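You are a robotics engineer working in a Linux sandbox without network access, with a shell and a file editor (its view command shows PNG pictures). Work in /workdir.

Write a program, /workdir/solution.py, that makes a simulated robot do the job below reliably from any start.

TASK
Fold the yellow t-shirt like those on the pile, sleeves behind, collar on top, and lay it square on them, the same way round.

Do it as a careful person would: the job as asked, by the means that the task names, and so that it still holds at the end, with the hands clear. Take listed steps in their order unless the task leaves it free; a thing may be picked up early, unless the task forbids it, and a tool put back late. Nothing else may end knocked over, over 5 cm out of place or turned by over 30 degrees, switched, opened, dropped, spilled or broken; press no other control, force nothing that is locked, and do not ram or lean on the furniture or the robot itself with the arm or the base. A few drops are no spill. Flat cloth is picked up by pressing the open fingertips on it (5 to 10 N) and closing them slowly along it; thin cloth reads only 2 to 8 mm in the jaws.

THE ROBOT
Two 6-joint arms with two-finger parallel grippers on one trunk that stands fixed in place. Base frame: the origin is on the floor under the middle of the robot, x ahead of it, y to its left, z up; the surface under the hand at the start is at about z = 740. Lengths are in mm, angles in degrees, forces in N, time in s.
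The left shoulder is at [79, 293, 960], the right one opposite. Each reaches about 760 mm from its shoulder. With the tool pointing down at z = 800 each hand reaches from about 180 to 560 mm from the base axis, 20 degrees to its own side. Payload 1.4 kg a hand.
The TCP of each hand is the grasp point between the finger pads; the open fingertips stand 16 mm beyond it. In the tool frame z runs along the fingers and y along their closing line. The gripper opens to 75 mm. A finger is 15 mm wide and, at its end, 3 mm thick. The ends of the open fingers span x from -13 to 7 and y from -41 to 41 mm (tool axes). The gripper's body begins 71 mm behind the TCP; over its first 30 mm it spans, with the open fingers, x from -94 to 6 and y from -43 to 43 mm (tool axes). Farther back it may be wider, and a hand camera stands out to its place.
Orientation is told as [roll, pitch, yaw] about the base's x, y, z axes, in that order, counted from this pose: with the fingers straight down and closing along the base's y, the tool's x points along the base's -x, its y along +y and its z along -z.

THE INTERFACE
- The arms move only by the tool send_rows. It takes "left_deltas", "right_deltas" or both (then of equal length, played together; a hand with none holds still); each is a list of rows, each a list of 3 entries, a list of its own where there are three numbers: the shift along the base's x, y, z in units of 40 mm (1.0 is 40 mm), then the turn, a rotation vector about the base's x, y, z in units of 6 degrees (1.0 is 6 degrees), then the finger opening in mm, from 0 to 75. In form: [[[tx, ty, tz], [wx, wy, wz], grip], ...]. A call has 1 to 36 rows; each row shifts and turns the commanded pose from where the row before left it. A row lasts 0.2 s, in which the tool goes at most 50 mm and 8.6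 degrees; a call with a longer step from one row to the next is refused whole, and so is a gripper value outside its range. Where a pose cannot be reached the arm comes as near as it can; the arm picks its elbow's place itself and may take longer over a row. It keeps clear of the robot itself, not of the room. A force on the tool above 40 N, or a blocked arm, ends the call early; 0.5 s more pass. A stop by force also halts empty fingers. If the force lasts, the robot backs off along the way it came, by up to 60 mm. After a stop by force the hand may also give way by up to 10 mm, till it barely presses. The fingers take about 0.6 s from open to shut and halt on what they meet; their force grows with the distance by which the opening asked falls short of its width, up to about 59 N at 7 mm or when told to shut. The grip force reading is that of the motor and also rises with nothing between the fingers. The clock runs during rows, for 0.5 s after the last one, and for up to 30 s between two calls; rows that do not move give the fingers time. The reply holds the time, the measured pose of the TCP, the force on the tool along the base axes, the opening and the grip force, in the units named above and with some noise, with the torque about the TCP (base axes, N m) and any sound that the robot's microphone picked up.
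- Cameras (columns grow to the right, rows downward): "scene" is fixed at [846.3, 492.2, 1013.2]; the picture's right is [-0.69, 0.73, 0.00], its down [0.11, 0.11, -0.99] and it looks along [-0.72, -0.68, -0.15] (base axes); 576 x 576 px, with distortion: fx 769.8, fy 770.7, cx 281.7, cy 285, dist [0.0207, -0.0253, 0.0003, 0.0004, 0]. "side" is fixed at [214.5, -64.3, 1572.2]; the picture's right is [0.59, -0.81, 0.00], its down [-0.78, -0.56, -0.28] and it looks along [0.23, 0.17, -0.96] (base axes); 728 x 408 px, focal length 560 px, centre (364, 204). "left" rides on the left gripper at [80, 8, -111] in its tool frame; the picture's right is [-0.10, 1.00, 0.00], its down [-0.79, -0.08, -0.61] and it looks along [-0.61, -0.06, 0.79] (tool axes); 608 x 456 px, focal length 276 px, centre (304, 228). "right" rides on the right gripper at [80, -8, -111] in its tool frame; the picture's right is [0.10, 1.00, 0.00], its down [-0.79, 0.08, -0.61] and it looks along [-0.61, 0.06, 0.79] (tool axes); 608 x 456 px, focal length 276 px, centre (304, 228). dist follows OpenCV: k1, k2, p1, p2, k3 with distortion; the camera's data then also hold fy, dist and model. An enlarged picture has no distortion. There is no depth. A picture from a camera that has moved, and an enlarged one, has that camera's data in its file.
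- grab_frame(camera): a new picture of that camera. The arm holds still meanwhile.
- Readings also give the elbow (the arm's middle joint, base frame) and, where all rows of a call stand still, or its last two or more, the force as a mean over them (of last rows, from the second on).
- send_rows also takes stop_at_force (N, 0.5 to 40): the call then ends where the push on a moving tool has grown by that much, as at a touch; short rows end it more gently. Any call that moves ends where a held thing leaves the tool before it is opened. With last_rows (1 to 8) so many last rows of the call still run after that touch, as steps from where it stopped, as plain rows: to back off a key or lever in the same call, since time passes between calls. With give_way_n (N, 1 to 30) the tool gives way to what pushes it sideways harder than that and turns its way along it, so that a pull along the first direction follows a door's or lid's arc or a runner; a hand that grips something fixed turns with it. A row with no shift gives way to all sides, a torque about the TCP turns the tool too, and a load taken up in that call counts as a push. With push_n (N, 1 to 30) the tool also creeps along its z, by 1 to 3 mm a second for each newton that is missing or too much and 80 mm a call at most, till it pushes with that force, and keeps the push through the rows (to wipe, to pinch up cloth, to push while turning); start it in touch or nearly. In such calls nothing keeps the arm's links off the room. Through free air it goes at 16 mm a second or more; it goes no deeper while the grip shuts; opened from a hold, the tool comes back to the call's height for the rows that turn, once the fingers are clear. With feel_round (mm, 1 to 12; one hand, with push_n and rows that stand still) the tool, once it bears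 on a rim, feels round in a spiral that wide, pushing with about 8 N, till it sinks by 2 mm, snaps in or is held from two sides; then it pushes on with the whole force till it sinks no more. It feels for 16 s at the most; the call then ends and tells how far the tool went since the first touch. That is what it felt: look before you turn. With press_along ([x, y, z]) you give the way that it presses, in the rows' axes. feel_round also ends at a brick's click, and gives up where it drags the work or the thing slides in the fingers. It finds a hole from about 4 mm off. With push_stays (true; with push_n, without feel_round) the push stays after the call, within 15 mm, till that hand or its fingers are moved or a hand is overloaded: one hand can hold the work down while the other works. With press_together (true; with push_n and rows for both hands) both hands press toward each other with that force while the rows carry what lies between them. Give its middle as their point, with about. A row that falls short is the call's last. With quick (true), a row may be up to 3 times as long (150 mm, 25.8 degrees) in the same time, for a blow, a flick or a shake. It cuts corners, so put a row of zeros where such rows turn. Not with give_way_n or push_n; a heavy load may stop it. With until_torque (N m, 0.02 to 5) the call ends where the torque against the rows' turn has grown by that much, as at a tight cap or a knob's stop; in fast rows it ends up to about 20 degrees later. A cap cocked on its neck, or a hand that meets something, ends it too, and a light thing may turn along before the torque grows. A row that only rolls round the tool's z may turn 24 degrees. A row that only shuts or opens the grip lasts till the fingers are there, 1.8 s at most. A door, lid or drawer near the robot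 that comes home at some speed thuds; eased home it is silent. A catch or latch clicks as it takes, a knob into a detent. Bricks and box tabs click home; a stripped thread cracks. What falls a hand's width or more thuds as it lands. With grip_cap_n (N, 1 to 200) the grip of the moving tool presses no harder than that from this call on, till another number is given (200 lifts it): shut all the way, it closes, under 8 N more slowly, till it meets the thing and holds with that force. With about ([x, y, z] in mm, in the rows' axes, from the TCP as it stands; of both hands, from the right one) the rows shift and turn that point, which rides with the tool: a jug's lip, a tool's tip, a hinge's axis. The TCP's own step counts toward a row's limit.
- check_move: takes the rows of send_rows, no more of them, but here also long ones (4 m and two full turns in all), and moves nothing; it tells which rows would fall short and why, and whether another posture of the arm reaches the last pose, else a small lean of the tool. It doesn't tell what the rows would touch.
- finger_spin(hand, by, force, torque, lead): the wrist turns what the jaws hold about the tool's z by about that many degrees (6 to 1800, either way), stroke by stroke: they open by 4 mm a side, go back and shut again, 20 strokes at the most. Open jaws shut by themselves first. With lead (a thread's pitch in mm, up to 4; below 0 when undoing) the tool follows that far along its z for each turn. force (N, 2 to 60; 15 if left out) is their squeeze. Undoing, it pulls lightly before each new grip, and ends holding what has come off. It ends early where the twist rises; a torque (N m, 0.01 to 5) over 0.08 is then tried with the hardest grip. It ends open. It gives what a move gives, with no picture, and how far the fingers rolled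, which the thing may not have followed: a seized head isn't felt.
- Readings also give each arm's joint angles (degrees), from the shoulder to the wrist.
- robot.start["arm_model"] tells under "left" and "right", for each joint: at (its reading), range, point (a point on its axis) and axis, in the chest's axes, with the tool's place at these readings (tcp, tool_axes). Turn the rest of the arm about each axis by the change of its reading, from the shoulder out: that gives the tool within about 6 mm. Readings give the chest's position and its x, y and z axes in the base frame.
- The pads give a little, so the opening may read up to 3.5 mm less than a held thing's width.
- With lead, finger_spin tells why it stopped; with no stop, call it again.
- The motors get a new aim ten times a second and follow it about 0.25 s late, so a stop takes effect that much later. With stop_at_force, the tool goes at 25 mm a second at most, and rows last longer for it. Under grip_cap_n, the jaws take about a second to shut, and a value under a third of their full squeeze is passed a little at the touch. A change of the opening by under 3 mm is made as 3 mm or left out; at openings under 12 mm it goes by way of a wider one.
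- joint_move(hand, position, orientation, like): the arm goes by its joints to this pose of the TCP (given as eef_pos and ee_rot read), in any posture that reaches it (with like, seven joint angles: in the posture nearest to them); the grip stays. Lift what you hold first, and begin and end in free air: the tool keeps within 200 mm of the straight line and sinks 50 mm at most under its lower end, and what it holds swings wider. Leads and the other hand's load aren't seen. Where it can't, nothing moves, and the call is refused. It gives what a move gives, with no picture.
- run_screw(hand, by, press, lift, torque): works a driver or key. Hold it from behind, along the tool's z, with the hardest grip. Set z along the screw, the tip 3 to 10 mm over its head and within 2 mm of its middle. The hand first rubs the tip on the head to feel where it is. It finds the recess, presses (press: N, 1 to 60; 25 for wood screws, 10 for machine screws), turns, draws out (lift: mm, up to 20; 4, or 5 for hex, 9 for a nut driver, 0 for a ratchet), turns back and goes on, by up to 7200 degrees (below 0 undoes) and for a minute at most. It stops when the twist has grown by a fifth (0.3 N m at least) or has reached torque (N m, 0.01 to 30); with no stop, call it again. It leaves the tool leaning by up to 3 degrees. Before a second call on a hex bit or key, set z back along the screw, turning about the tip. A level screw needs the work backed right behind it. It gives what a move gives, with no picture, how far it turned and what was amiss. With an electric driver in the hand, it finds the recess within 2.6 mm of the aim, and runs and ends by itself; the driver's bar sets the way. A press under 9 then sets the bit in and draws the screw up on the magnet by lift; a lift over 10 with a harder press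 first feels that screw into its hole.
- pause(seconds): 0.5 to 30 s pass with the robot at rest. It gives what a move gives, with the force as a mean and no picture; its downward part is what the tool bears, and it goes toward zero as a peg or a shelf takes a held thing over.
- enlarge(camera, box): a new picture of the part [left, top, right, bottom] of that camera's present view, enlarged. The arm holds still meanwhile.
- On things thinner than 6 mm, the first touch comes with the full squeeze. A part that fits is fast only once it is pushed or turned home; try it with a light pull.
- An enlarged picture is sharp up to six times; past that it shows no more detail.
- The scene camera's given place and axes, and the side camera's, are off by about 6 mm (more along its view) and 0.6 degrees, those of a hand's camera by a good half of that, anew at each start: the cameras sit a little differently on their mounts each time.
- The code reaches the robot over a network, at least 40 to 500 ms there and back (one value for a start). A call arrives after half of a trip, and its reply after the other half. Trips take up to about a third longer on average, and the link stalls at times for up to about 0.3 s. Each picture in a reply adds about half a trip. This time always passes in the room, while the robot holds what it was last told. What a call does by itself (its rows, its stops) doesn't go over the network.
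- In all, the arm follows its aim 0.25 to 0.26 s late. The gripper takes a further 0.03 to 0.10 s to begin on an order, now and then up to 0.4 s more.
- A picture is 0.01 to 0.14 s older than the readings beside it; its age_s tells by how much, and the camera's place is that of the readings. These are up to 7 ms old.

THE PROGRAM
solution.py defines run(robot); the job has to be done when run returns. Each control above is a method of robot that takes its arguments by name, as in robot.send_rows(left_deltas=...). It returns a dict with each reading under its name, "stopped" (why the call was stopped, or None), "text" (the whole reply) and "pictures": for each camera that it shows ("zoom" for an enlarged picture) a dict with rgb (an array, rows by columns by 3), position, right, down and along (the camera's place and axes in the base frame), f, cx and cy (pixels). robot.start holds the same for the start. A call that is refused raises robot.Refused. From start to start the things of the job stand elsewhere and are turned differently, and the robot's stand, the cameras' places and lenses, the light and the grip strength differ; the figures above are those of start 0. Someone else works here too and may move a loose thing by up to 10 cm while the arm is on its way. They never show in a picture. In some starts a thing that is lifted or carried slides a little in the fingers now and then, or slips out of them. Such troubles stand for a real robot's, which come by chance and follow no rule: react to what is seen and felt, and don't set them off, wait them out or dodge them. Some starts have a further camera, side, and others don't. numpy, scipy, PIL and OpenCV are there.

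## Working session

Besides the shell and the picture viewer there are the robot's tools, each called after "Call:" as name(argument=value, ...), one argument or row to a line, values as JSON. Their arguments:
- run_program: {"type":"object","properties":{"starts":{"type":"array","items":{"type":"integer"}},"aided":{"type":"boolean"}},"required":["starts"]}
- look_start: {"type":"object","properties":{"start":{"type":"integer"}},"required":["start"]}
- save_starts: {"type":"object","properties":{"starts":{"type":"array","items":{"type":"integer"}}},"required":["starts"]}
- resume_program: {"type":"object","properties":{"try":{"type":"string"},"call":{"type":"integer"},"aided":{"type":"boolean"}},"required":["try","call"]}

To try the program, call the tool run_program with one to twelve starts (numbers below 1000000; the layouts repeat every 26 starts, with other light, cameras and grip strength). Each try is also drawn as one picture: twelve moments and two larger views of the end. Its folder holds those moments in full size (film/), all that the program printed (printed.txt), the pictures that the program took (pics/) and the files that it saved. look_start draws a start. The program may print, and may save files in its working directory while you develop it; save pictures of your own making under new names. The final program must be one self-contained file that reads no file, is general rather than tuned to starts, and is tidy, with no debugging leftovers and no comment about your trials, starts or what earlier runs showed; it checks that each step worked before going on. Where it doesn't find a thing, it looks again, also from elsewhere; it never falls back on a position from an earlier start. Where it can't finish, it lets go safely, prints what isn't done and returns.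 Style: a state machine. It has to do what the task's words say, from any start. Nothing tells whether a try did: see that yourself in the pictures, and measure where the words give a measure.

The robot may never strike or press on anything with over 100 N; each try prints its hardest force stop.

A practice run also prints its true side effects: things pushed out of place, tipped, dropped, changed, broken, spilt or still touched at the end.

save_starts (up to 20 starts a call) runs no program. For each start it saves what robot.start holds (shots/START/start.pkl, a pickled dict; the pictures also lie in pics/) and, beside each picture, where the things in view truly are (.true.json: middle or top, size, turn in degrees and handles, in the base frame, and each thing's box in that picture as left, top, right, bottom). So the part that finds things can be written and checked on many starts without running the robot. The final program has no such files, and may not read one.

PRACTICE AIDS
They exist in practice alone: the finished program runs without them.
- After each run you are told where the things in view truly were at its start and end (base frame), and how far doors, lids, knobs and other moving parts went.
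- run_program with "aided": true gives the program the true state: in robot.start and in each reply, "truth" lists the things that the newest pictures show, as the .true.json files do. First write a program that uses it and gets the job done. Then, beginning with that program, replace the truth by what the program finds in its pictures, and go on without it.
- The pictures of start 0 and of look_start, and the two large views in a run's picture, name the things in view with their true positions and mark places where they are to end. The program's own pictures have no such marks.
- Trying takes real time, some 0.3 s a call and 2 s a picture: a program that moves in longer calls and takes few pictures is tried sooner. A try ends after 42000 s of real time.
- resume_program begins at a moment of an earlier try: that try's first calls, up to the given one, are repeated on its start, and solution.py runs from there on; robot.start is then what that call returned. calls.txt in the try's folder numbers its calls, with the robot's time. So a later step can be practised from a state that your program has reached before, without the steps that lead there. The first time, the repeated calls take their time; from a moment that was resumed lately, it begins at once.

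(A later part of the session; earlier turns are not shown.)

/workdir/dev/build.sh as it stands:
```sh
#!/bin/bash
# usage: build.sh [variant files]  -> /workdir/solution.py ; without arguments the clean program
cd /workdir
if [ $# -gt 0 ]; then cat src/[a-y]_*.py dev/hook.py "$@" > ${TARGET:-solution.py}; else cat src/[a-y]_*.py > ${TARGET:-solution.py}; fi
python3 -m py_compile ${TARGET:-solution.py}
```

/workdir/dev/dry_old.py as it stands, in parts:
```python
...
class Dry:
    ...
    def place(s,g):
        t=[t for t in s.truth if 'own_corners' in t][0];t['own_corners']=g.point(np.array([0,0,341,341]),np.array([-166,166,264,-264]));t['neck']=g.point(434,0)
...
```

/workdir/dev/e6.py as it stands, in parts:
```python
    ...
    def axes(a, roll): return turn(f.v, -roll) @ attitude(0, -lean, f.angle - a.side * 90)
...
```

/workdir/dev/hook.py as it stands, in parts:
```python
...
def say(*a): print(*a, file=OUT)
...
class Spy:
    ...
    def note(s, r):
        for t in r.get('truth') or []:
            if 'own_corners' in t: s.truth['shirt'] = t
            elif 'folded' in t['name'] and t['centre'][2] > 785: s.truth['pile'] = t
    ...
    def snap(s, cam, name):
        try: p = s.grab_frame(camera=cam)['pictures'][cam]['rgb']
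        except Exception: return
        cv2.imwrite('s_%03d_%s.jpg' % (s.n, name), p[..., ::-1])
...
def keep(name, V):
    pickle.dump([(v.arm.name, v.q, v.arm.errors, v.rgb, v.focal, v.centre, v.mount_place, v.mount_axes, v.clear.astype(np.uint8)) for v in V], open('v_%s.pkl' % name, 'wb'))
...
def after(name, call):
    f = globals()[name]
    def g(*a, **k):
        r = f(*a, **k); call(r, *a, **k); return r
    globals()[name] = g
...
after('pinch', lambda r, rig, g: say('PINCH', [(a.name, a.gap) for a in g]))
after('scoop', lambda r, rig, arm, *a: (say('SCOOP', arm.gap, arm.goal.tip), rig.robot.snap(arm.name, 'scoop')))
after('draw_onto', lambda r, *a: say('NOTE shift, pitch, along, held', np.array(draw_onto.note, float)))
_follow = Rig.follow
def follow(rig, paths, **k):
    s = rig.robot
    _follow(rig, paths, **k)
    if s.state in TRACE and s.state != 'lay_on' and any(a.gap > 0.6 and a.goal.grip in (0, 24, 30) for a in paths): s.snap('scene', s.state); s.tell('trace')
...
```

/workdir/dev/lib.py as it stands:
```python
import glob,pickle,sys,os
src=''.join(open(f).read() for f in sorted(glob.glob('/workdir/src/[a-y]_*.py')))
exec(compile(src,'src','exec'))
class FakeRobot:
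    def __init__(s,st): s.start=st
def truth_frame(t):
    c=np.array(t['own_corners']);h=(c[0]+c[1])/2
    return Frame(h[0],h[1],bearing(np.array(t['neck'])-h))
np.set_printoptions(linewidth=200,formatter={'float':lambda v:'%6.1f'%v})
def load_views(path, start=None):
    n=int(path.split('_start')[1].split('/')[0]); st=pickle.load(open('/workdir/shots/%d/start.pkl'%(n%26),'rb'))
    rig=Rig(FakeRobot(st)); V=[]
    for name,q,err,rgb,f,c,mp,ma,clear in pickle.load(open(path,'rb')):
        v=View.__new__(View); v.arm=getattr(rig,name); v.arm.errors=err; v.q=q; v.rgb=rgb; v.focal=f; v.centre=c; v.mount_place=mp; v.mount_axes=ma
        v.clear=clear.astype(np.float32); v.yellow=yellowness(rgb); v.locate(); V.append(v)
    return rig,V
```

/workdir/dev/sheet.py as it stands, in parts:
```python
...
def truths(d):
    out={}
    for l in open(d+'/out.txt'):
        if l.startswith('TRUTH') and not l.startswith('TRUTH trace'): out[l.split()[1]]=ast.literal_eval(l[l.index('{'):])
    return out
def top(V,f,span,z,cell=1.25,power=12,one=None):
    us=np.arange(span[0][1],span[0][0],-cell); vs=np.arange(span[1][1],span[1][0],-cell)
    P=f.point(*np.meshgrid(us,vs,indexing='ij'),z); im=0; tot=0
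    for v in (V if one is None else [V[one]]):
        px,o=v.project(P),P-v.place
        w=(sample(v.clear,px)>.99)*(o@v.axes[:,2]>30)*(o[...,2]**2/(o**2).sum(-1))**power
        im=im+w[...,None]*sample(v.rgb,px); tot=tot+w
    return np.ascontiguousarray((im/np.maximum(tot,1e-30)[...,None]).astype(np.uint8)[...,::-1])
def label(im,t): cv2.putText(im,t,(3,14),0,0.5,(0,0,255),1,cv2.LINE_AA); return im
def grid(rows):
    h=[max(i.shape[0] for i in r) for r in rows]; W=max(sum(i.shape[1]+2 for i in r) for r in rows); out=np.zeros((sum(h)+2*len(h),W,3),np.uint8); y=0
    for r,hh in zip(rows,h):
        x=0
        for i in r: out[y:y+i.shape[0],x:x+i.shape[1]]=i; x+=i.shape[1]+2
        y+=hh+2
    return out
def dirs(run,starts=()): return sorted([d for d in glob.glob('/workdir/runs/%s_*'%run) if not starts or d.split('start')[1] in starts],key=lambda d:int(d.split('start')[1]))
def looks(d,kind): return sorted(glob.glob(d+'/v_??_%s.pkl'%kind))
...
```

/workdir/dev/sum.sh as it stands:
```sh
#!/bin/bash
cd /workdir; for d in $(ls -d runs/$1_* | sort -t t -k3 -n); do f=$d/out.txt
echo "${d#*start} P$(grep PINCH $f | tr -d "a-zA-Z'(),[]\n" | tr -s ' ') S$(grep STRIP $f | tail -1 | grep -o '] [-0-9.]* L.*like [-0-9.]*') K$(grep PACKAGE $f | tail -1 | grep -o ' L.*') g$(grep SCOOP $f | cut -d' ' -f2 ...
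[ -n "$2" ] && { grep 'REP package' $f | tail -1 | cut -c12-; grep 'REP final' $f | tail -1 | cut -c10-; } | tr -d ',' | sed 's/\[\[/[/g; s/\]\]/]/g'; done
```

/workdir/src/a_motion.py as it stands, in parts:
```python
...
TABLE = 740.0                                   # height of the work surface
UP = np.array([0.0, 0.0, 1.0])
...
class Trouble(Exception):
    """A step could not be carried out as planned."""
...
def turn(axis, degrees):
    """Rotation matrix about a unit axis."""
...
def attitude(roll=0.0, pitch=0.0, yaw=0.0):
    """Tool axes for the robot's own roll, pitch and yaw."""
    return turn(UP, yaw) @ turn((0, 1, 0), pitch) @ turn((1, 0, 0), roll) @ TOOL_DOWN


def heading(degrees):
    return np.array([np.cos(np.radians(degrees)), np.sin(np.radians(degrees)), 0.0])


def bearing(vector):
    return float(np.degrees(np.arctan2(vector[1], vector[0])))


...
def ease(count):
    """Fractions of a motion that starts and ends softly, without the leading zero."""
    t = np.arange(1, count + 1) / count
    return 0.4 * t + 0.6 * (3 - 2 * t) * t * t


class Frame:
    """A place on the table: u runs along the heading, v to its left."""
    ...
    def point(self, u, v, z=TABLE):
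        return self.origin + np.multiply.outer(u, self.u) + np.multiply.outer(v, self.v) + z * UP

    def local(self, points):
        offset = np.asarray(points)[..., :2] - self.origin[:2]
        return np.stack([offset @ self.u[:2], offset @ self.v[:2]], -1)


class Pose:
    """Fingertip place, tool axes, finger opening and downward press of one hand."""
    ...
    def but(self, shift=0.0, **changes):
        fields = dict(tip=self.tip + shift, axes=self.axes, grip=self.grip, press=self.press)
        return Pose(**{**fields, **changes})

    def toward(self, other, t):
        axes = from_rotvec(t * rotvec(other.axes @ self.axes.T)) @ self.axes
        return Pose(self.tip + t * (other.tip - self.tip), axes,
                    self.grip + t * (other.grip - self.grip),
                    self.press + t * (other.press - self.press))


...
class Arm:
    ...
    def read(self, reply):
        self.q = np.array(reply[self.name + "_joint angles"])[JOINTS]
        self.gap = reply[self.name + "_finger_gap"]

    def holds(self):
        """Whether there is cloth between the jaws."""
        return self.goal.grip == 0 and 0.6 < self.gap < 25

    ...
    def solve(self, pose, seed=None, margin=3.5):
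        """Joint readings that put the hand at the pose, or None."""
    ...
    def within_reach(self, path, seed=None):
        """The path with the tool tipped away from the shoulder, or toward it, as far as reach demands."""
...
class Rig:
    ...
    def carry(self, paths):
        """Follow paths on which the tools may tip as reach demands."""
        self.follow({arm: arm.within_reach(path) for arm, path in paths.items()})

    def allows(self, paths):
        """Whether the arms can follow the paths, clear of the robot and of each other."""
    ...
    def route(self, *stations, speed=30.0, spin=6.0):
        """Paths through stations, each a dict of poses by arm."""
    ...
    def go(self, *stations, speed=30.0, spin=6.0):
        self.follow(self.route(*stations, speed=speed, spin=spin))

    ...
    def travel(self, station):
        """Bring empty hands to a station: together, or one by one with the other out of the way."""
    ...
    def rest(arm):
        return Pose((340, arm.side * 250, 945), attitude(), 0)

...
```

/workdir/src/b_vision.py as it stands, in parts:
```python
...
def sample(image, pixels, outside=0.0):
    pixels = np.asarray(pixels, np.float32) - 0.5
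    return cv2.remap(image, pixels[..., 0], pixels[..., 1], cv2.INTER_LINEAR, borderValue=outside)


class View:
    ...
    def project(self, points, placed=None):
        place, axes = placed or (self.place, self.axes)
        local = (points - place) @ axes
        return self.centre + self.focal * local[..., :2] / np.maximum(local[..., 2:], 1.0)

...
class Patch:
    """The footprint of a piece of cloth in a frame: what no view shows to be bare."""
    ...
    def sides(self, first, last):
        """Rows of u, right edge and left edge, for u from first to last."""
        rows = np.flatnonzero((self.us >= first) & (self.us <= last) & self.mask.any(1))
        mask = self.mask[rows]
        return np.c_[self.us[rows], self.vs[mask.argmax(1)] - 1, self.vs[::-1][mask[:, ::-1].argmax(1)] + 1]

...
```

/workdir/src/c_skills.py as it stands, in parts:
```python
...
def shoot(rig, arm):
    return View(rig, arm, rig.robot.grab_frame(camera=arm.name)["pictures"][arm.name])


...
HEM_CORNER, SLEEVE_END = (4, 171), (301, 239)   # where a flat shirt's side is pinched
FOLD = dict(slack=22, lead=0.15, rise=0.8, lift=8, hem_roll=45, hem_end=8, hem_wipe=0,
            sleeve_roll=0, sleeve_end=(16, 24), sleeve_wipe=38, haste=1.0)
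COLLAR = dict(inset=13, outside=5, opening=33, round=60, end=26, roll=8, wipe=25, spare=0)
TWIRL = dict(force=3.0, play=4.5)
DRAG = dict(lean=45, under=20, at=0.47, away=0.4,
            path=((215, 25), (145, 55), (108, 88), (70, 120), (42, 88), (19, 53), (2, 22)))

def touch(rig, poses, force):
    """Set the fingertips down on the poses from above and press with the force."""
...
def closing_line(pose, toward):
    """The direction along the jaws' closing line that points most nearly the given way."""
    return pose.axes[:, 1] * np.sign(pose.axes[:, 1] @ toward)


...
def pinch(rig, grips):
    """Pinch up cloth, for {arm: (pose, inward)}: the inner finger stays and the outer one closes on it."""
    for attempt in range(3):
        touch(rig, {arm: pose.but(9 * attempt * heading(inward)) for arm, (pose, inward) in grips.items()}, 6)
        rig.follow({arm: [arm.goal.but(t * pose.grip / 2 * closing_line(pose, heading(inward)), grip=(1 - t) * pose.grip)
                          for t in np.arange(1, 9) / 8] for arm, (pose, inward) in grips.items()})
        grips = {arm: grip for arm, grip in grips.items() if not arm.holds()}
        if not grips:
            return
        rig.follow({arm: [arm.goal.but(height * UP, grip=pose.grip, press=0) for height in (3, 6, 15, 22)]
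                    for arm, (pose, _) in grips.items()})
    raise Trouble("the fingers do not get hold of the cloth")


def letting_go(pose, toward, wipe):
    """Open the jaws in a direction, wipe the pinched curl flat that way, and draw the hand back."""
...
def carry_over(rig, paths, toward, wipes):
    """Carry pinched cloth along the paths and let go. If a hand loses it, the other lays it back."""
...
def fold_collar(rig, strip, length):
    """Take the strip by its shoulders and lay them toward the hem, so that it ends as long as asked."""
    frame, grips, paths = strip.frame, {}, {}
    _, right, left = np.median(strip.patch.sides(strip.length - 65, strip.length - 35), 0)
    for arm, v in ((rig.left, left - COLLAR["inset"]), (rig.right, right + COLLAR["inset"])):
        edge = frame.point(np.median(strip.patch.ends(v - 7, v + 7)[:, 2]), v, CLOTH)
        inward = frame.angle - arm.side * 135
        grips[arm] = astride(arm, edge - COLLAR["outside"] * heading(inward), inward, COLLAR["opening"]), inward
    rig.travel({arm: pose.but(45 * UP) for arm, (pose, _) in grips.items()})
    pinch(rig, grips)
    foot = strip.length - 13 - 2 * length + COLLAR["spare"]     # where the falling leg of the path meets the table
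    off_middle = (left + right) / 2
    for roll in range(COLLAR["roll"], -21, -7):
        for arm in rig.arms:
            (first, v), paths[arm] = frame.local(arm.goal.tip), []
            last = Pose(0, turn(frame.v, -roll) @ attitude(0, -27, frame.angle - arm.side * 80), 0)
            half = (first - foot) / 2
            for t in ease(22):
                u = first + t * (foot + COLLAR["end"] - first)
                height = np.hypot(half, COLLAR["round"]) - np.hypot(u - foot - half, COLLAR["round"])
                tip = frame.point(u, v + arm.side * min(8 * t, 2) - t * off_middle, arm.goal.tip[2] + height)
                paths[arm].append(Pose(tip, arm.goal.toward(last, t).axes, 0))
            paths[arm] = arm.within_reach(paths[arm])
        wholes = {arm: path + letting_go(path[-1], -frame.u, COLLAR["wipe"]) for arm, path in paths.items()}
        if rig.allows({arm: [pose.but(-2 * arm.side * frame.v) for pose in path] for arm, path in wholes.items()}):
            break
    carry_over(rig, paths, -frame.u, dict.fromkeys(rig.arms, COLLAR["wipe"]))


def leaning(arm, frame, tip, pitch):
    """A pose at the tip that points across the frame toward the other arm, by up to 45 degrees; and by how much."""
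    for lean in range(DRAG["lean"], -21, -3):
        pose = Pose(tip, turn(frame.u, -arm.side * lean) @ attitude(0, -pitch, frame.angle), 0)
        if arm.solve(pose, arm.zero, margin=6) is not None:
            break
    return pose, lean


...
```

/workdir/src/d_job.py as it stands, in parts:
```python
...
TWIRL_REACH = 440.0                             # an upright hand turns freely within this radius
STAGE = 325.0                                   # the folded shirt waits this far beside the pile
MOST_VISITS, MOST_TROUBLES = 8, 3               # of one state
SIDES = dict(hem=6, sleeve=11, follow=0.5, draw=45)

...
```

```bash
cd /workdir; python3 - <<'E'
import re
p='src/c_skills.py'; s=open(p).read()
def rep(a,b):
    global s
    assert s.count(a)==1,a
    s=s.replace(a,b)
rep('''    for attempt in range(3):
        touch(rig, {arm: pose.but(9 * attempt * heading(inward)) for arm, (pose, inward) in grips.items()}, 6)
''','''    for _ in range(3):
        touch(rig, {arm: pose for arm, (pose, _) in grips.items()}, 6)
''')
rep('''        grips = {arm: grip for arm, grip in grips.items() if not arm.holds()}
''','''        grips = {arm: (pose.but((-3 if arm.holds() else 9) * heading(inward)), inward)
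                 for arm, (pose, inward) in grips.items() if arm.gap < BOTH_PLIES}
''')
rep('''FOLD = dict(''','''BOTH_PLIES = 1.25                               # the jaws' least opening on a shirt's front and back together
FOLD = dict(''')
rep('''COLLAR = dict(inset=13,''','''COLLAR = dict(inset=12,''')
rep('''DRAG = dict(lean=45, under=20, at=0.47, away=0.4,
            path=((215, 25), (145, 55), (108, 88), (70, 120), (42, 88), (19, 53), (2, 22)))''',
'''DRAG = dict(lean=58, opening=50, before=22, under=23, hover=1.0, press=0, at=0.47, away=0.4, further=0,
            path=((215, 25, 35), (145, 55, 25), (108, 88, 18), (70, 120, 12), (42, 88, 12), (19, 53, 14), (2, 22, 18)))''')
a=s.index('    foot = strip.length - 13'); b=s.index('    carry_over(rig, paths, -frame.u')
s=s[:a]+'''    off_middle = (left + right) / 2
    for lean, roll in ((27, 8), (33, 8), (39, 8), (39, 1), (39, -6), (39, -13)):
        foot = strip.length - 13 - 2 * length + 1.2 * (8 - roll) + COLLAR["spare"]      # where the path's falling leg aims
        for arm in rig.arms:
            (first, v), paths[arm] = frame.local(arm.goal.tip), []
            last = Pose(0, turn(frame.v, -roll) @ attitude(0, -lean, frame.angle - arm.side * 80), 0)
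            half = (first - foot) / 2
            for t in ease(22):
                u = first + t * (foot + COLLAR["end"] - first)
                height = np.hypot(half, COLLAR["round"]) - np.hypot(u - foot - half, COLLAR["round"])
                tip = frame.point(u, v + arm.side * min(8 * t, 2) - t * off_middle, arm.goal.tip[2] + height)
                paths[arm].append(Pose(tip, arm.goal.toward(last, t).axes, 0))
            paths[arm] = arm.within_reach(paths[arm])
        wholes = {arm: path + letting_go(path[-1], -frame.u, COLLAR["wipe"]) for arm, path in paths.items()}
        if rig.allows({arm: [pose.but(-4 * arm.side * frame.v) for pose in path] for arm, path in wholes.items()}):
            break
    fold_collar.note = lean, roll
'''+s[b:]
a=s.index('def leaning(')
s=s[:a]+'''def leaning(arm, frame, tip, pitch, most):
    """A pose at the tip that points across the frame toward the other arm, by up to so many degrees; and what it lacks."""
    for lack in range(0, 61, 3):
        pose = Pose(tip, turn(frame.u, arm.side * (lack - most)) @ attitude(0, -pitch, frame.angle), 0)
        if arm.solve(pose, arm.zero, margin=6) is not None:
            break
    return pose, lack


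def lower_finger(pose):
    return pose.tip - pose.grip / 2 * closing_line(pose, UP)


def skim(rig, arm, way, length):
    """From a touch of the table, move the lower fingertip along it, so lightly that it does not stick."""
    start = lower_finger(arm.pose())
    rig.follow({arm: [arm.goal.but((arm.pose().tip[2] + DRAG["hover"] - arm.goal.tip[2]) * UP, press=DRAG["press"])]})
    skim.note = []
    for done, aim in zip((0, 0.3, 0.55, 1, 1), (0.3, 0.55, 1, 1, 1)):
        moved = lower_finger(arm.pose()) - start
        skim.note.append((moved @ way, moved[2]))
        stuck = moved @ way < done * length - 6
        if done == 1 and not stuck:
            break
        rise = 2.5 if stuck else np.clip(DRAG["hover"] - moved[2], -4, 0)
        rig.go({arm: arm.goal.but((aim - done) * length * way + rise * UP)}, speed=5)


def scoop(rig, arm, pose, way):
    """Slip the lower finger along the table under the edge of a folded shirt and shut the jaws on all its layers."""
    touch(rig, {arm: pose}, 2)
    if arm.pose().tip[2] > pose.tip[2] + 12:
        raise Trouble("the finger does not get down beside the shirt")
    skim(rig, arm, way, DRAG["before"] + DRAG["under"])
    down = -closing_line(pose, UP)
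    rig.follow({arm: [arm.goal.but(t * (DRAG.get("stay", 0) * pose.grip / 2 * down + 2 * UP), grip=(1 - t) * pose.grip, press=0)
                      for t in np.arange(1, 7) / 6]})
    if not arm.holds() or arm.gap < 3:
        let_down(rig, arm, -way)
        raise Trouble("the jaws do not hold all layers of the shirt")


def let_down(rig, arm, away):
    """Open the jaws upward and draw the lower finger out from under the cloth."""
    upper, back = closing_line(arm.goal, UP - 0.3 * away), DRAG["away"] * away - arm.goal.axes[:, 2]
    path = [arm.goal.but(k / 2 * upper[2] * UP, grip=k) for k in (14, 22, 30)]
    path += [path[-1].but(k * back / np.linalg.norm(back)) for k in (8, 18, 30, 45)]
    rig.carry({arm: path + [path[-1].but(k * UP) for k in (15, 30)]})


def draw_onto(rig, arm, package, pile, top):
    """Take the folded shirt by the side next to the pile, draw it up over the pile and lay it down.

    The shirt always trails at a slant: hanging, it would fall open, and flat, it would drag the pile along."""
    def stations(along, held, pitch):
        along += (pile.length - package.length) / 2
        return [leaning(arm, pile.frame, pile.frame.point(along, held - side * (back - DRAG["further"]), top + height), pitch, lean)
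                for back, height, lean in DRAG["path"]]

    def near_edge(patch):
        return np.median(patch.sides(along - 15, along + 15)[:, 2 if side > 0 else 1])
    side, frame, along = arm.side, package.frame, DRAG["at"] * package.length
    edge, way = near_edge(package.patch), -side * frame.v
    room = abs(pile.frame.local(frame.point(along, edge))[1]) - pile.width / 2 - DRAG["before"]
    lean = min(DRAG["lean"], np.degrees(np.arctan2(room, top - TABLE + 25)))
    for pitch in range(0, 41, 5):
        pose, lack = leaning(arm, frame, frame.point(along, edge, TABLE + 20), pitch, lean)
        if lack < 4 and max(lack for _, lack in stations(along + 8, side * 60, pitch)) < 10:
            break
    opening = DRAG["opening"]
    pose = Pose(frame.point(along, edge + side * DRAG["before"], TABLE + 2) + opening / 2 * closing_line(pose, UP), pose.axes, opening)
    rig.travel({arm: pose.but(70 * UP, grip=0)})
    close = Patch([shoot(rig, arm)], frame, (along, 0), TABLE + 6, ((-80, 300), (-220, 220)))
    shift = near_edge(close) - edge
    scoop(rig, arm, pose, way)
    held = frame.local(arm.pose().tip)
    draw_onto.note = shift, pitch, lean - lack, edge, *held
    rig.carry(rig.route({arm: leaning(arm, frame, frame.point(held[0], held[1] + side * 10, TABLE + 58), pitch, 48)[0]}, speed=10))
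    peek(rig, arm, frame, along, edge)
    rig.carry(rig.route(*[{arm: pose} for pose, _ in stations(*held, pitch)], speed=16))
    let_down(rig, arm, side * pile.frame.v)


def peek(rig, arm, frame, along, edge):
    return shoot(rig, arm)
'''
open(p,'w').write(s)
p='src/d_job.py'; s=open(p).read()
rep('STAGE = 325.0','STAGE = 355.0'); rep('hem=6, sleeve=11','hem=3, sleeve=10')
open(p,'w').write(s)
p='dev/hook.py'; s=open(p).read()
rep("after('draw_onto', lambda r, *a: say('NOTE shift, pitch, along, held', np.array(draw_onto.note, float)))",
"""after('draw_onto', lambda r, *a: say('NOTE shift, pitch, lean, edge, along, held', np.array(draw_onto.note, float)))
after('skim', lambda r, *a: say('SKIM', np.array(skim.note).round(1).tolist()))
after('fold_collar', lambda r, *a: say('COLLAR', fold_collar.note))
after('peek', lambda v, rig, arm, f, along, edge: (keep('peek%d' % rig.robot.n, [v]), pickle.dump((f.origin, f.angle, along, edge), open('peek%d.pkl' % rig.robot.n, 'wb'))))""")
rep(", rig.robot.snap(arm.name, 'scoop')))","))")
open(p,'w').write(s)
E
cat > dev/v4.py <<'E'
def variant(k):
    DRAG.update([dict(), dict(press=1.0, hover=0), dict(stay=0.5, further=6)][k % 3])
    say(DRAG)
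E
dev/build.sh dev/v4.py; for n in 0 19 6; do python3 dev/dry.py $n; grep 'NOTE\|SKIM\|COLLAR\|TROUBLE\|Error' /tmp/dry/000_start$n/out.txt; done
```

```text
The shirt lies folded on the pile.
dry 0 sim 246 s, real 16 s
COLLAR (27, 8)
SKIM [[10.3, 0.0], [24.0, -0.0], [35.6, 0.2], [55.4, -0.0]]
NOTE shift, pitch, lean, edge, along, held [6.0 0.0 58.0 -91.0 100.0 -59.2]
The shirt lies folded on the pile.
dry 19 sim 231 s, real 15 s
COLLAR (27, 8)
SKIM [[-4.6, 0.0], [12.7, 4.4], [24.4, 2.2], [44.4, -0.0]]
NOTE shift, pitch, lean, edge, along, held [2.0 40.0 58.0 -91.0 105.9 -59.1]
The shirt lies folded on the pile.
dry 6 sim 230 s, real 12 s
COLLAR (27, 8)
SKIM [[6.4, -0.0], [18.8, -0.0], [31.2, -0.0], [49.9, -0.0]]
NOTE shift, pitch, lean, edge, along, held [6.0 0.0 58.0 -91.0 110.4 -55.3]
```

```bash
cd /workdir; rm -rf runs/023_start965; for d in runs/032_*; do rm -rf $d/pics $d/film; done; du -sh runs
```

```text
797M	runs
```

Call:
run_program(
  starts=[2445,2451,2456,2461,2475,2480,2486,2492,2496,2499,2505,2515],
  aided=true,
)

```text
start 2445: the program ran to its end; ended at 298 s after 227 calls; force stops 0; side effects: none; picture: runs/033_start2445/film.png
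truly, at the start (base frame, mm): yellow t-shirt middle [446.0, 55.0, 742.0], its own corners (two of the hem, then the upper outer ends) [[226.0, -126.0, 742.0], [204.0, 206.0, 742.0], [544.0, 315.0, 743.0], [577.0, -189.0, 743.0]], the middle of its top edge [648.0, 69.0, 742.0], 100% lying open; folded yellow t-shirt middle [297.0, -369.0, 792.0], turned -99.0 degrees; folded yellow t-shirt middle [299.0, -382.0, 771.0], turned -98.0 degrees; folded yellow t-shirt middle [305.0, -378.0, 750.0], turned -101.0 degrees
truly, at the end (base frame, mm): yellow t-shirt middle [286.0, -354.0, 815.0], its own corners (two of the hem, then the upper outer ends) [[370.0, -307.0, 817.0], [365.0, -414.0, 813.0], [305.0, -342.0, 807.0], [290.0, -390.0, 814.0]], the middle of its top edge [392.0, -383.0, 807.0], 28% lying open; folded yellow t-shirt middle [297.0, -369.0, 792.0], turned -99.0 degrees; folded yellow t-shirt middle [299.0, -382.0, 771.0], turned -98.0 degrees; folded yellow t-shirt middle [305.0, -378.0, 750.0], turned -101.0 degrees
The shirt lies folded on the pile.

start 2451: the program ran to its end; ended at 375 s after 249 calls; force stops 0; side effects: none; picture: runs/033_start2451/film.png
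truly, at the start (base frame, mm): yellow t-shirt middle [489.0, -36.0, 742.0], its own corners (two of the hem, then the upper outer ends) [[241.0, -177.0, 742.0], [276.0, 154.0, 742.0], [630.0, 203.0, 743.0], [577.0, -299.0, 743.0]], the middle of its top edge [691.0, -57.0, 742.0], 100% lying open; folded yellow t-shirt middle [344.0, -413.0, 792.0], turned -75.0 degrees; folded yellow t-shirt middle [351.0, -417.0, 771.0], turned -74.0 degrees; folded yellow t-shirt middle [355.0, -407.0, 750.0], turned -77.0 degrees
truly, at the end (base frame, mm): yellow t-shirt middle [326.0, -408.0, 816.0], its own corners (two of the hem, then the upper outer ends) [[399.0, -335.0, 816.0], [428.0, -411.0, 813.0], [337.0, -384.0, 807.0], [352.0, -450.0, 819.0]], the middle of its top edge [421.0, -385.0, 806.0], 27% lying open; folded yellow t-shirt middle [344.0, -413.0, 792.0], turned -75.0 degrees; folded yellow t-shirt middle [351.0, -417.0, 771.0], turned -74.0 degrees; folded yellow t-shirt middle [355.0, -407.0, 750.0], turned -77.0 degrees
The shirt lies folded on the pile.

start 2456: the program ran to its end; ended at 301 s after 245 calls; force stops 0; side effects: none; picture: runs/033_start2456/film.png
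truly, at the start (base frame, mm): yellow t-shirt middle [498.0, -28.0, 742.0], its own corners (two of the hem, then the upper outer ends) [[225.0, -112.0, 742.0], [331.0, 204.0, 742.0], [687.0, 175.0, 743.0], [527.0, -303.0, 743.0]], the middle of its top edge [690.0, -92.0, 742.0], 100% lying open; folded yellow t-shirt middle [357.0, -496.0, 792.0], turned -101.0 degrees; folded yellow t-shirt middle [358.0, -511.0, 771.0], turned -100.0 degrees; folded yellow t-shirt middle [365.0, -505.0, 750.0], turned -102.0 degrees
truly, at the end (base frame, mm): yellow t-shirt middle [348.0, -490.0, 817.0], its own corners (two of the hem, then the upper outer ends) [[451.0, -455.0, 820.0], [428.0, -544.0, 805.0], [361.0, -451.0, 810.0], [367.0, -540.0, 829.0]], the middle of its top edge [447.0, -520.0, 804.0], 26% lying open; folded yellow t-shirt middle [357.0, -496.0, 792.0], turned -101.0 degrees; folded yellow t-shirt middle [358.0, -511.0, 771.0], turned -100.0 degrees; folded yellow t-shirt middle [365.0, -505.0, 750.0], turned -102.0 degrees
The shirt lies folded on the pile.

start 2461: the program ran to its end; ended at 395 s after 242 calls; force stops 0; side effects: none; picture: runs/033_start2461/film.png
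truly, at the start (base frame, mm): yellow t-shirt middle [503.0, 83.0, 742.0], its own corners (two of the hem, then the upper outer ends) [[287.0, -103.0, 742.0], [258.0, 229.0, 742.0], [596.0, 344.0, 743.0], [639.0, -159.0, 743.0]], the middle of its top edge [705.0, 100.0, 742.0], 100% lying open; folded yellow t-shirt middle [433.0, -355.0, 792.0], turned -112.0 degrees; folded yellow t-shirt middle [432.0, -362.0, 771.0], turned -111.0 degrees; folded yellow t-shirt middle [439.0, -357.0, 750.0], turned -114.0 degrees
truly, at the end (base frame, mm): yellow t-shirt middle [419.0, -341.0, 816.0], its own corners (two of the hem, then the upper outer ends) [[515.0, -350.0, 813.0], [492.0, -406.0, 807.0], [433.0, -294.0, 812.0], [423.0, -392.0, 816.0]], the middle of its top edge [517.0, -387.0, 807.0], 26% lying open; folded yellow t-shirt middle [433.0, -355.0, 792.0], turned -112.0 degrees; folded yellow t-shirt middle [432.0, -362.0, 771.0], turned -111.0 degrees; folded yellow t-shirt middle [439.0, -357.0, 750.0], turned -114.0 degrees
The shirt lies folded on the pile.

start 2475: the program ran to its end; ended at 309 s after 248 calls; force stops 0; side effects: none; picture: runs/033_start2475/film.png
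truly, at the start (base frame, mm): yellow t-shirt middle [464.0, 90.0, 742.0], its own corners (two of the hem, then the upper outer ends) [[223.0, -62.0, 742.0], [243.0, 270.0, 742.0], [594.0, 335.0, 743.0], [563.0, -169.0, 743.0]], the middle of its top edge [667.0, 77.0, 742.0], 100% lying open; folded yellow t-shirt middle [367.0, -347.0, 792.0], turned -96.0 degrees; folded yellow t-shirt middle [370.0, -358.0, 771.0], turned -95.0 degrees; folded yellow t-shirt middle [376.0, -355.0, 750.0], turned -98.0 degrees
truly, at the end (base frame, mm): yellow t-shirt middle [352.0, -358.0, 815.0], its own corners (two of the hem, then the upper outer ends) [[444.0, -317.0, 811.0], [434.0, -391.0, 817.0], [378.0, -318.0, 810.0], [370.0, -414.0, 818.0]], the middle of its top edge [463.0, -372.0, 804.0], 28% lying open; folded yellow t-shirt middle [367.0, -347.0, 792.0], turned -96.0 degrees; folded yellow t-shirt middle [370.0, -358.0, 771.0], turned -95.0 degrees; folded yellow t-shirt middle [376.0, -355.0, 750.0], turned -98.0 degrees
The shirt lies folded on the pile.

start 2480: the program ran to its end; ended at 338 s after 252 calls; force stops 0; side effects: none; picture: runs/033_start2480/film.png
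truly, at the start (base frame, mm): yellow t-shirt middle [490.0, 60.0, 742.0], its own corners (two of the hem, then the upper outer ends) [[323.0, -171.0, 742.0], [217.0, 145.0, 742.0], [519.0, 336.0, 743.0], [678.0, -143.0, 743.0]], the middle of its top edge [682.0, 124.0, 742.0], 100% lying open; folded yellow t-shirt middle [399.0, -399.0, 792.0], turned -95.0 degrees; folded yellow t-shirt middle [402.0, -410.0, 771.0], turned -94.0 degrees; folded yellow t-shirt middle [408.0, -406.0, 750.0], turned -97.0 degrees
truly, at the end (base frame, mm): yellow t-shirt middle [387.0, -409.0, 817.0], its own corners (two of the hem, then the upper outer ends) [[486.0, -369.0, 811.0], [473.0, -454.0, 808.0], [390.0, -439.0, 807.0], [404.0, -464.0, 821.0]], the middle of its top edge [493.0, -437.0, 804.0], 26% lying open; folded yellow t-shirt middle [399.0, -399.0, 792.0], turned -95.0 degrees; folded yellow t-shirt middle [402.0, -410.0, 771.0], turned -94.0 degrees; folded yellow t-shirt middle [408.0, -406.0, 750.0], turned -97.0 degrees
The shirt lies folded on the pile.

start 2486: the program ran to its end; ended at 306 s after 245 calls; force stops 0; side effects: none; picture: runs/033_start2486/film.png
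truly, at the start (base frame, mm): yellow t-shirt middle [520.0, 83.0, 742.0], its own corners (two of the hem, then the upper outer ends) [[281.0, -73.0, 742.0], [297.0, 260.0, 742.0], [646.0, 330.0, 743.0], [623.0, -175.0, 743.0]], the middle of its top edge [723.0, 73.0, 742.0], 100% lying open; folded yellow t-shirt middle [421.0, -392.0, 792.0], turned -121.0 degrees; folded yellow t-shirt middle [418.0, -396.0, 771.0], turned -120.0 degrees; folded yellow t-shirt middle [426.0, -394.0, 750.0], turned -122.0 degrees
truly, at the end (base frame, mm): yellow t-shirt middle [408.0, -379.0, 817.0], its own corners (two of the hem, then the upper outer ends) [[520.0, -362.0, 811.0], [465.0, -460.0, 809.0], [426.0, -373.0, 807.0], [399.0, -403.0, 812.0]], the middle of its top edge [504.0, -429.0, 804.0], 27% lying open; folded yellow t-shirt middle [420.0, -394.0, 792.0], turned -120.0 degrees; folded yellow t-shirt middle [418.0, -396.0, 771.0], turned -120.0 degrees; folded yellow t-shirt middle [426.0, -394.0, 750.0], turned -122.0 degrees
The shirt lies folded on the pile.

start 2492: the program ran to its end; ended at 364 s after 255 calls; force stops 0; side effects: none; picture: runs/033_start2492/film.png
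truly, at the start (base frame, mm): yellow t-shirt middle [418.0, 44.0, 742.0], its own corners (two of the hem, then the upper outer ends) [[196.0, -136.0, 742.0], [178.0, 197.0, 742.0], [519.0, 302.0, 743.0], [547.0, -202.0, 743.0]], the middle of its top edge [621.0, 55.0, 742.0], 100% lying open; folded yellow t-shirt middle [481.0, -470.0, 792.0], turned -107.0 degrees
truly, at the end (base frame, mm): yellow t-shirt middle [467.0, -462.0, 815.0], its own corners (two of the hem, then the upper outer ends) [[584.0, -432.0, 812.0], [548.0, -530.0, 816.0], [451.0, -413.0, 807.0], [468.0, -502.0, 814.0]], the middle of its top edge [571.0, -505.0, 807.0], 28% lying open; folded yellow t-shirt middle [481.0, -470.0, 792.0], turned -107.0 degrees; folded yellow t-shirt middle [482.0, -481.0, 771.0], turned -106.0 degrees; folded yellow t-shirt middle [488.0, -475.0, 750.0], turned -108.0 degrees
The shirt lies folded on the pile.

start 2496: the program ran to its end; ended at 295 s after 243 calls; force stops 0; side effects: none; picture: runs/033_start2496/film.png
truly, at the start (base frame, mm): yellow t-shirt middle [519.0, 19.0, 742.0], its own corners (two of the hem, then the upper outer ends) [[313.0, -179.0, 742.0], [266.0, 151.0, 742.0], [597.0, 285.0, 743.0], [668.0, -215.0, 743.0]], the middle of its top edge [720.0, 47.0, 742.0], 100% lying open; folded yellow t-shirt middle [456.0, -316.0, 792.0], turned -99.0 degrees; folded yellow t-shirt middle [458.0, -329.0, 771.0], turned -98.0 degrees; folded yellow t-shirt middle [464.0, -325.0, 750.0], turned -100.0 degrees
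truly, at the end (base frame, mm): yellow t-shirt middle [441.0, -305.0, 815.0], its own corners (two of the hem, then the upper outer ends) [[523.0, -263.0, 815.0], [524.0, -351.0, 813.0], [470.0, -264.0, 811.0], [459.0, -344.0, 815.0]], the middle of its top edge [548.0, -316.0, 804.0], 28% lying open; folded yellow t-shirt middle [456.0, -316.0, 792.0], turned -99.0 degrees; folded yellow t-shirt middle [458.0, -329.0, 771.0], turned -98.0 degrees; folded yellow t-shirt middle [464.0, -325.0, 750.0], turned -100.0 degrees
The shirt lies folded on the pile.

start 2499: the program ran to its end; ended at 320 s after 264 calls; force stops 0; side effects: none; picture: runs/033_start2499/film.png
truly, at the start (base frame, mm): yellow t-shirt middle [415.0, -22.0, 742.0], its own corners (two of the hem, then the upper outer ends) [[170.0, -168.0, 742.0], [198.0, 164.0, 742.0], [551.0, 220.0, 743.0], [508.0, -283.0, 743.0]], the middle of its top edge [617.0, -38.0, 742.0], 100% lying open; folded yellow t-shirt middle [382.0, -492.0, 792.0], turned -72.0 degrees; folded yellow t-shirt middle [388.0, -497.0, 771.0], turned -71.0 degrees; folded yellow t-shirt middle [391.0, -488.0, 750.0], turned -73.0 degrees
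truly, at the end (base frame, mm): yellow t-shirt middle [366.0, -488.0, 817.0], its own corners (two of the hem, then the upper outer ends) [[455.0, -432.0, 814.0], [466.0, -485.0, 810.0], [368.0, -469.0, 815.0], [399.0, -545.0, 837.0]], the middle of its top edge [467.0, -465.0, 814.0], 24% lying open; folded yellow t-shirt middle [382.0, -492.0, 792.0], turned -72.0 degrees; folded yellow t-shirt middle [388.0, -497.0, 771.0], turned -71.0 degrees; folded yellow t-shirt middle [391.0, -488.0, 750.0], turned -73.0 degrees
The shirt lies folded on the pile.

start 2505: the program ran to its end; ended at 282 s after 251 calls; force stops 0; side effects: none; picture: runs/033_start2505/film.png
truly, at the start (base frame, mm): yellow t-shirt middle [453.0, 81.0, 742.0], its own corners (two of the hem, then the upper outer ends) [[288.0, -152.0, 742.0], [180.0, 163.0, 742.0], [479.0, 357.0, 743.0], [644.0, -120.0, 743.0]], the middle of its top edge [644.0, 147.0, 742.0], 100% lying open; folded yellow t-shirt middle [415.0, -349.0, 792.0], turned -107.0 degrees; folded yellow t-shirt middle [415.0, -359.0, 771.0], turned -106.0 degrees; folded yellow t-shirt middle [422.0, -353.0, 750.0], turned -108.0 degrees
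truly, at the end (base frame, mm): yellow t-shirt middle [400.0, -341.0, 816.0], its own corners (two of the hem, then the upper outer ends) [[508.0, -328.0, 812.0], [482.0, -407.0, 811.0], [431.0, -288.0, 811.0], [413.0, -402.0, 820.0]], the middle of its top edge [503.0, -374.0, 807.0], 25% lying open; folded yellow t-shirt middle [415.0, -349.0, 792.0], turned -107.0 degrees; folded yellow t-shirt middle [415.0, -359.0, 771.0], turned -106.0 degrees; folded yellow t-shirt middle [422.0, -353.0, 750.0], turned -108.0 degrees
The shirt lies folded on the pile.

start 2515: the program ran to its end; ended at 352 s after 230 calls; force stops 0; side effects: none; picture: runs/033_start2515/film.png
truly, at the start (base frame, mm): yellow t-shirt middle [496.0, -42.0, 742.0], its own corners (two of the hem, then the upper outer ends) [[243.0, -173.0, 742.0], [291.0, 156.0, 742.0], [646.0, 191.0, 743.0], [573.0, -308.0, 743.0]], the middle of its top edge [697.0, -71.0, 742.0], 100% lying open; folded yellow t-shirt middle [491.0, -580.0, 792.0], turned -74.0 degrees
truly, at the end (base frame, mm): yellow t-shirt middle [471.0, -579.0, 817.0], its own corners (two of the hem, then the upper outer ends) [[510.0, -491.0, 816.0], [545.0, -580.0, 816.0], [492.0, -556.0, 807.0], [522.0, -615.0, 824.0]], the middle of its top edge [553.0, -553.0, 805.0], 27% lying open; folded yellow t-shirt middle [491.0, -580.0, 792.0], turned -74.0 degrees; folded yellow t-shirt middle [497.0, -584.0, 771.0], turned -73.0 degrees; folded yellow t-shirt middle [501.0, -575.0, 750.0], turned -76.0 degrees
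The shirt lies folded on the pile.
```

```bash
cd /workdir; dev/sum.sh 033 1; grep -h 'SKIM\|COLLAR' runs/033*/out.txt | tr -d ',' | paste - -; cat > dev/fin.py <<'E'
"""fin.py RUN kind:i [starts] : best single raw view of each, 6 to a row"""
import sys; sys.path.insert(0,'/workdir/dev')
from sheet import *
kind,i=sys.argv[2].split(':'); ims=[]
for d in dirs(sys.argv[1],sys.argv[3:]):
    L=looks(d,kind)
    if not L: continue
    p=L[int(i)]; rig,V=load_views(p); t=truths(d).get(os.path.basename(p)[2:-4])
    if t:
        c=np.array(t['centre'] if kind!='inspect' else t['pile'][0]); a=bearing(np.array(t['neck'])-c) if kind!='inspect' else t['pile'][1]+90
    else:
        l=[l for l in open(d+'/out.txt') if l.startswith('PILE' if kind=='inspect' else 'PACKAGE')][-1]; x=[float(w) for w in re.findall(r'-?\d+\.?\d*',l)]; c=np.array(x[:2]); a=x[2]
    z=828 if kind=='inspect' else 762; f=Frame(*c[:2],a)
    P=f.point(*np.meshgrid(np.arange(-115,116,10.),np.arange(-100,101,10.)),z)
    sc=[sample(v.clear,v.project(P)).mean()*1000-np.linalg.norm(v.place[:2]-c[:2]) for v in V]
    im=top(V,f,((-150,150),(-135,135)),z,1.0,one=int(np.argmax(sc))); rest=top(V,f,((-150,150),(-135,135)),z,1.0); m=im.max(2)==0; im[m]=rest[m]
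    for (x,y) in ((41,36),(229,36),(41,264),(229,264)): cv2.drawMarker(im,(x,y),(0,0,255),0,8)
    ims.append(label(im,d.split('start')[1]))
cv2.imwrite('/workdir/dev/v.jpg',grid([ims[k:k+6] for k in range(0,len(ims),6)]),[cv2.IMWRITE_JPEG_QUALITY,88])
E
python3 dev/fin.py 033 inspect:0
```

```text
2445 P 2.5 2.1 2.7 4.6 2.9 2.3 S] 1.2 L 433 W 182 neck 9 like 2.0 K L 216 W 194 neck -11 like 1.2 g7.6 [-4 0 58 -97 102 -60] O [3 -0 3 23]
 hem [58 51] [79 -43] slv [3 13] [-5 -35] neck [99 -9] c [-12 -2] top 779
 hem [63 82] [77 -24] slv [5 36] [-1 -14] neck [98 11] c [-12 21] top 844 pile [2 8] 1
2451 P 2.0 4.9 2.3 2.9 2.7 2.0 S] 0.7 L 442 W 174 neck -3 like 2.3 K L 209 W 182 neck 0 like -1.0 g7.4 [-10 0 58 -91 92 -54] O [3 -6 -2 20]
 hem [86 38] [91 -33] slv [13 22] [4 -44] neck [99 -2] c [-4 0] top 774
 hem [78 68] [87 -13] slv [6 36] [3 -31] neck [86 14] c [-11 16] top 846 pile [5 6] 0
2456 P 2.0 2.6 2.0 2.8 2.8 2.4 S] -1.5 L 438 W 178 neck 5 like 2.1 K L 209 W 180 neck -14 like -0.9 g8.3 [-6 0 58 -91 96 -53] O [-1 -1 0 16]
 hem [84 47] [87 -36] slv [-10 40] [13 -49] neck [97 -13] c [-11 0] top 778
 hem [81 75] [77 -17] slv [-8 60] [16 -26] neck [90 10] c [-13 19] top 857 pile [-3 15] 1
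2461 P 2.6 3.1 2.6 3.0 3.1 3.6 S] 2.0 L 441 W 174 neck 5 like 2.4 K L 211 W 192 neck -7 like -0.6 g7.5 [-8 0 57 -97 99 -59] O [1 -7 2 16]
 hem [82 15] [89 -40] slv [-17 45] [10 -48] neck [101 -11] c [-11 -7] top 775
 hem [70 33] [70 -28] slv [-27 54] [1 -41] neck [86 -1] c [-22 5] top 848 pile [-4 -3] -0
2475 P 2.6 2.6 2.4 3.2 2.6 3.6 S] 0.2 L 441 W 180 neck -5 like 3.0 K L 214 W 184 neck -9 like 0.6 g8.7 [-12 0 58 -93 101 -60] O [3 -1 11 1]
 hem [77 44] [74 -25] slv [12 41] [13 -53] neck [105 -1] c [-9 -1] top 775
 hem [73 45] [71 -30] slv [7 37] [10 -60] neck [98 -8] c [-14 -6] top 843 pile [0 7] 0
2480 P 2.4 3.0 2.2 3.5 4.3 3.0 S] 2.0 L 442 W 186 neck 4 like 2.8 K L 210 W 190 neck -20 like -0.2 g8.1 [-10 0 58 -95 98 -63] O [-3 1 2 2]
 hem [74 43] [72 -37] slv [-14 -33] [0 -58] neck [89 -23] c [-20 -6] top 774
 hem [74 42] [69 -44] slv [-15 -37] [2 -60] neck [88 -25] c [-20 -7] top 852 pile [-9 4] 0
2486 P 2.2 3.4 2.4 2.9 2.5 2.5 S] 0.7 L 444 W 178 neck -9 like 2.7 K L 208 W 192 neck 18 like -0.6 g7.0 [-10 0 58 -97 98 -65] O [-1 -7 0 18]
 hem [72 47] [72 -51] slv [-9 9] [-21 -36] neck [93 1] c [-20 -9] top 781
 hem [62 74] [64 -38] slv [-14 17] [-22 -22] neck [82 8] c [-26 3] top 855 pile [-8 -4] 1
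2492 P 1.6 3.1 2.5 3.1 2.2 3.1 S] 0.8 L 440 W 190 neck -1 like 2.7 K L 213 W 196 neck 7 like -1.0 g6.8 [-18 5 58 -97 101 -65] O [-3 -0 0 14]
 hem [78 76] [78 -23] slv [-59 58] [-12 -25] neck [94 11] c [-22 13] top 780
 hem [87 93] [86 -11] slv [-44 66] [1 -12] neck [99 20] c [-13 26] top 843 pile [3 23] 2
2496 P 2.3 2.5 2.3 4.4 1.9 2.7 S] 0.4 L 443 W 172 neck 2 like 2.5 K L 216 W 190 neck -9 like 1.1 g8.2 [-6 0 58 -95 101 -58] O [5 -2 1 17]
 hem [70 48] [85 -30] slv [20 45] [15 -39] neck [115 2] c [-1 4] top 779
 hem [67 71] [81 -16] slv [15 62] [16 -19] neck [100 22] c [-8 17] top 844 pile [9 8] -0
2499 P 2.2 4.4 2.2 3.3 2.2 2.6 S] 1.1 L 435 W 162 neck 5 like 1.8 K L 208 W 166 neck 12 like -1.0 g8.9 [0 0 58 -83 95 -45] O [-3 -0 -1 9]
 hem [91 24] [93 -21] slv [-1 19] [6 -64] neck [95 -2] c [-8 1] top 778
 hem [95 43] [89 -10] slv [1 35] [7 -46] neck [96 8] c [-7 18] top 853 pile [7 9] -0
2505 P 2.6 3.9 2.4 3.6 2.7 2.7 S] 0.1 L 441 W 168 neck 1 like 2.3 K L 205 W 182 neck -11 like 0.2 g8.0 [-10 0 58 -91 94 -55] O [3 -3 4 8]
 hem [89 16] [89 -48] slv [4 46] [20 -64] neck [93 -21] c [-8 -13] top 779
 hem [72 37] [68 -46] slv [-12 55] [0 -60] neck [80 -9] c [-28 -4] top 851 pile [-12 -8] -2
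2515 P 1.8 3.0 3.0 2.3 3.0 3.0 S] 1.4 L 442 W 174 neck -3 like 2.7 K L 230 W 184 neck -1 like 0.6 g8.5 [-8 40 58 -91 106 -53] O [5 -3 2 14]
 hem [42 48] [46 -32] slv [5 8] [10 -55] neck [103 -10] c [-23 -3] top 781
 hem [32 80] [37 -16] slv [-5 24] [5 -42] neck [54 7] c [-32 9] top 848 pile [-14 1] -2
COLLAR (39 1)	SKIM [[0.2 0.3] [8.7 0.0] [17.5 -0.2] [40.3 -0.1]]
COLLAR (27 8)	SKIM [[0.8 0.2] [5.5 0.6] [14.4 0.8] [36.6 1.1] [43.2 1.5]]
COLLAR (39 1)	SKIM [[0.6 0.0] [10.1 0.3] [18.8 0.5] [39.4 0.4]]
COLLAR (39 1)	SKIM [[0.8 0.5] [9.5 0.2] [20.8 -0.1] [41.2 0.2]]
COLLAR (27 8)	SKIM [[1.6 1.5] [17.4 1.9] [28.3 2.6] [48.5 0.5]]
COLLAR (39 1)	SKIM [[-0.9 0.4] [7.2 0.7] [23.1 0.6] [43.5 0.9]]
COLLAR (39 1)	SKIM [[0.5 -0.0] [16.9 2.9] [28.6 1.6] [45.9 0.5]]
COLLAR (39 1)	SKIM [[0.4 0.6] [12.0 0.5] [27.6 1.2] [45.7 0.8]]
COLLAR (27 8)	SKIM [[-1.1 0.0] [14.6 3.9] [24.6 0.8] [45.6 0.4]]
COLLAR (39 1)	SKIM [[1.5 0.4] [11.4 1.4] [22.1 1.4] [40.6 1.7]]
COLLAR (39 1)	SKIM [[0.1 0.0] [16.1 3.0] [26.9 0.8] [47.1 0.5]]
COLLAR (27 8)	SKIM [[1.9 0.8] [18.4 0.5] [29.0 0.5] [47.0 0.2]]
```

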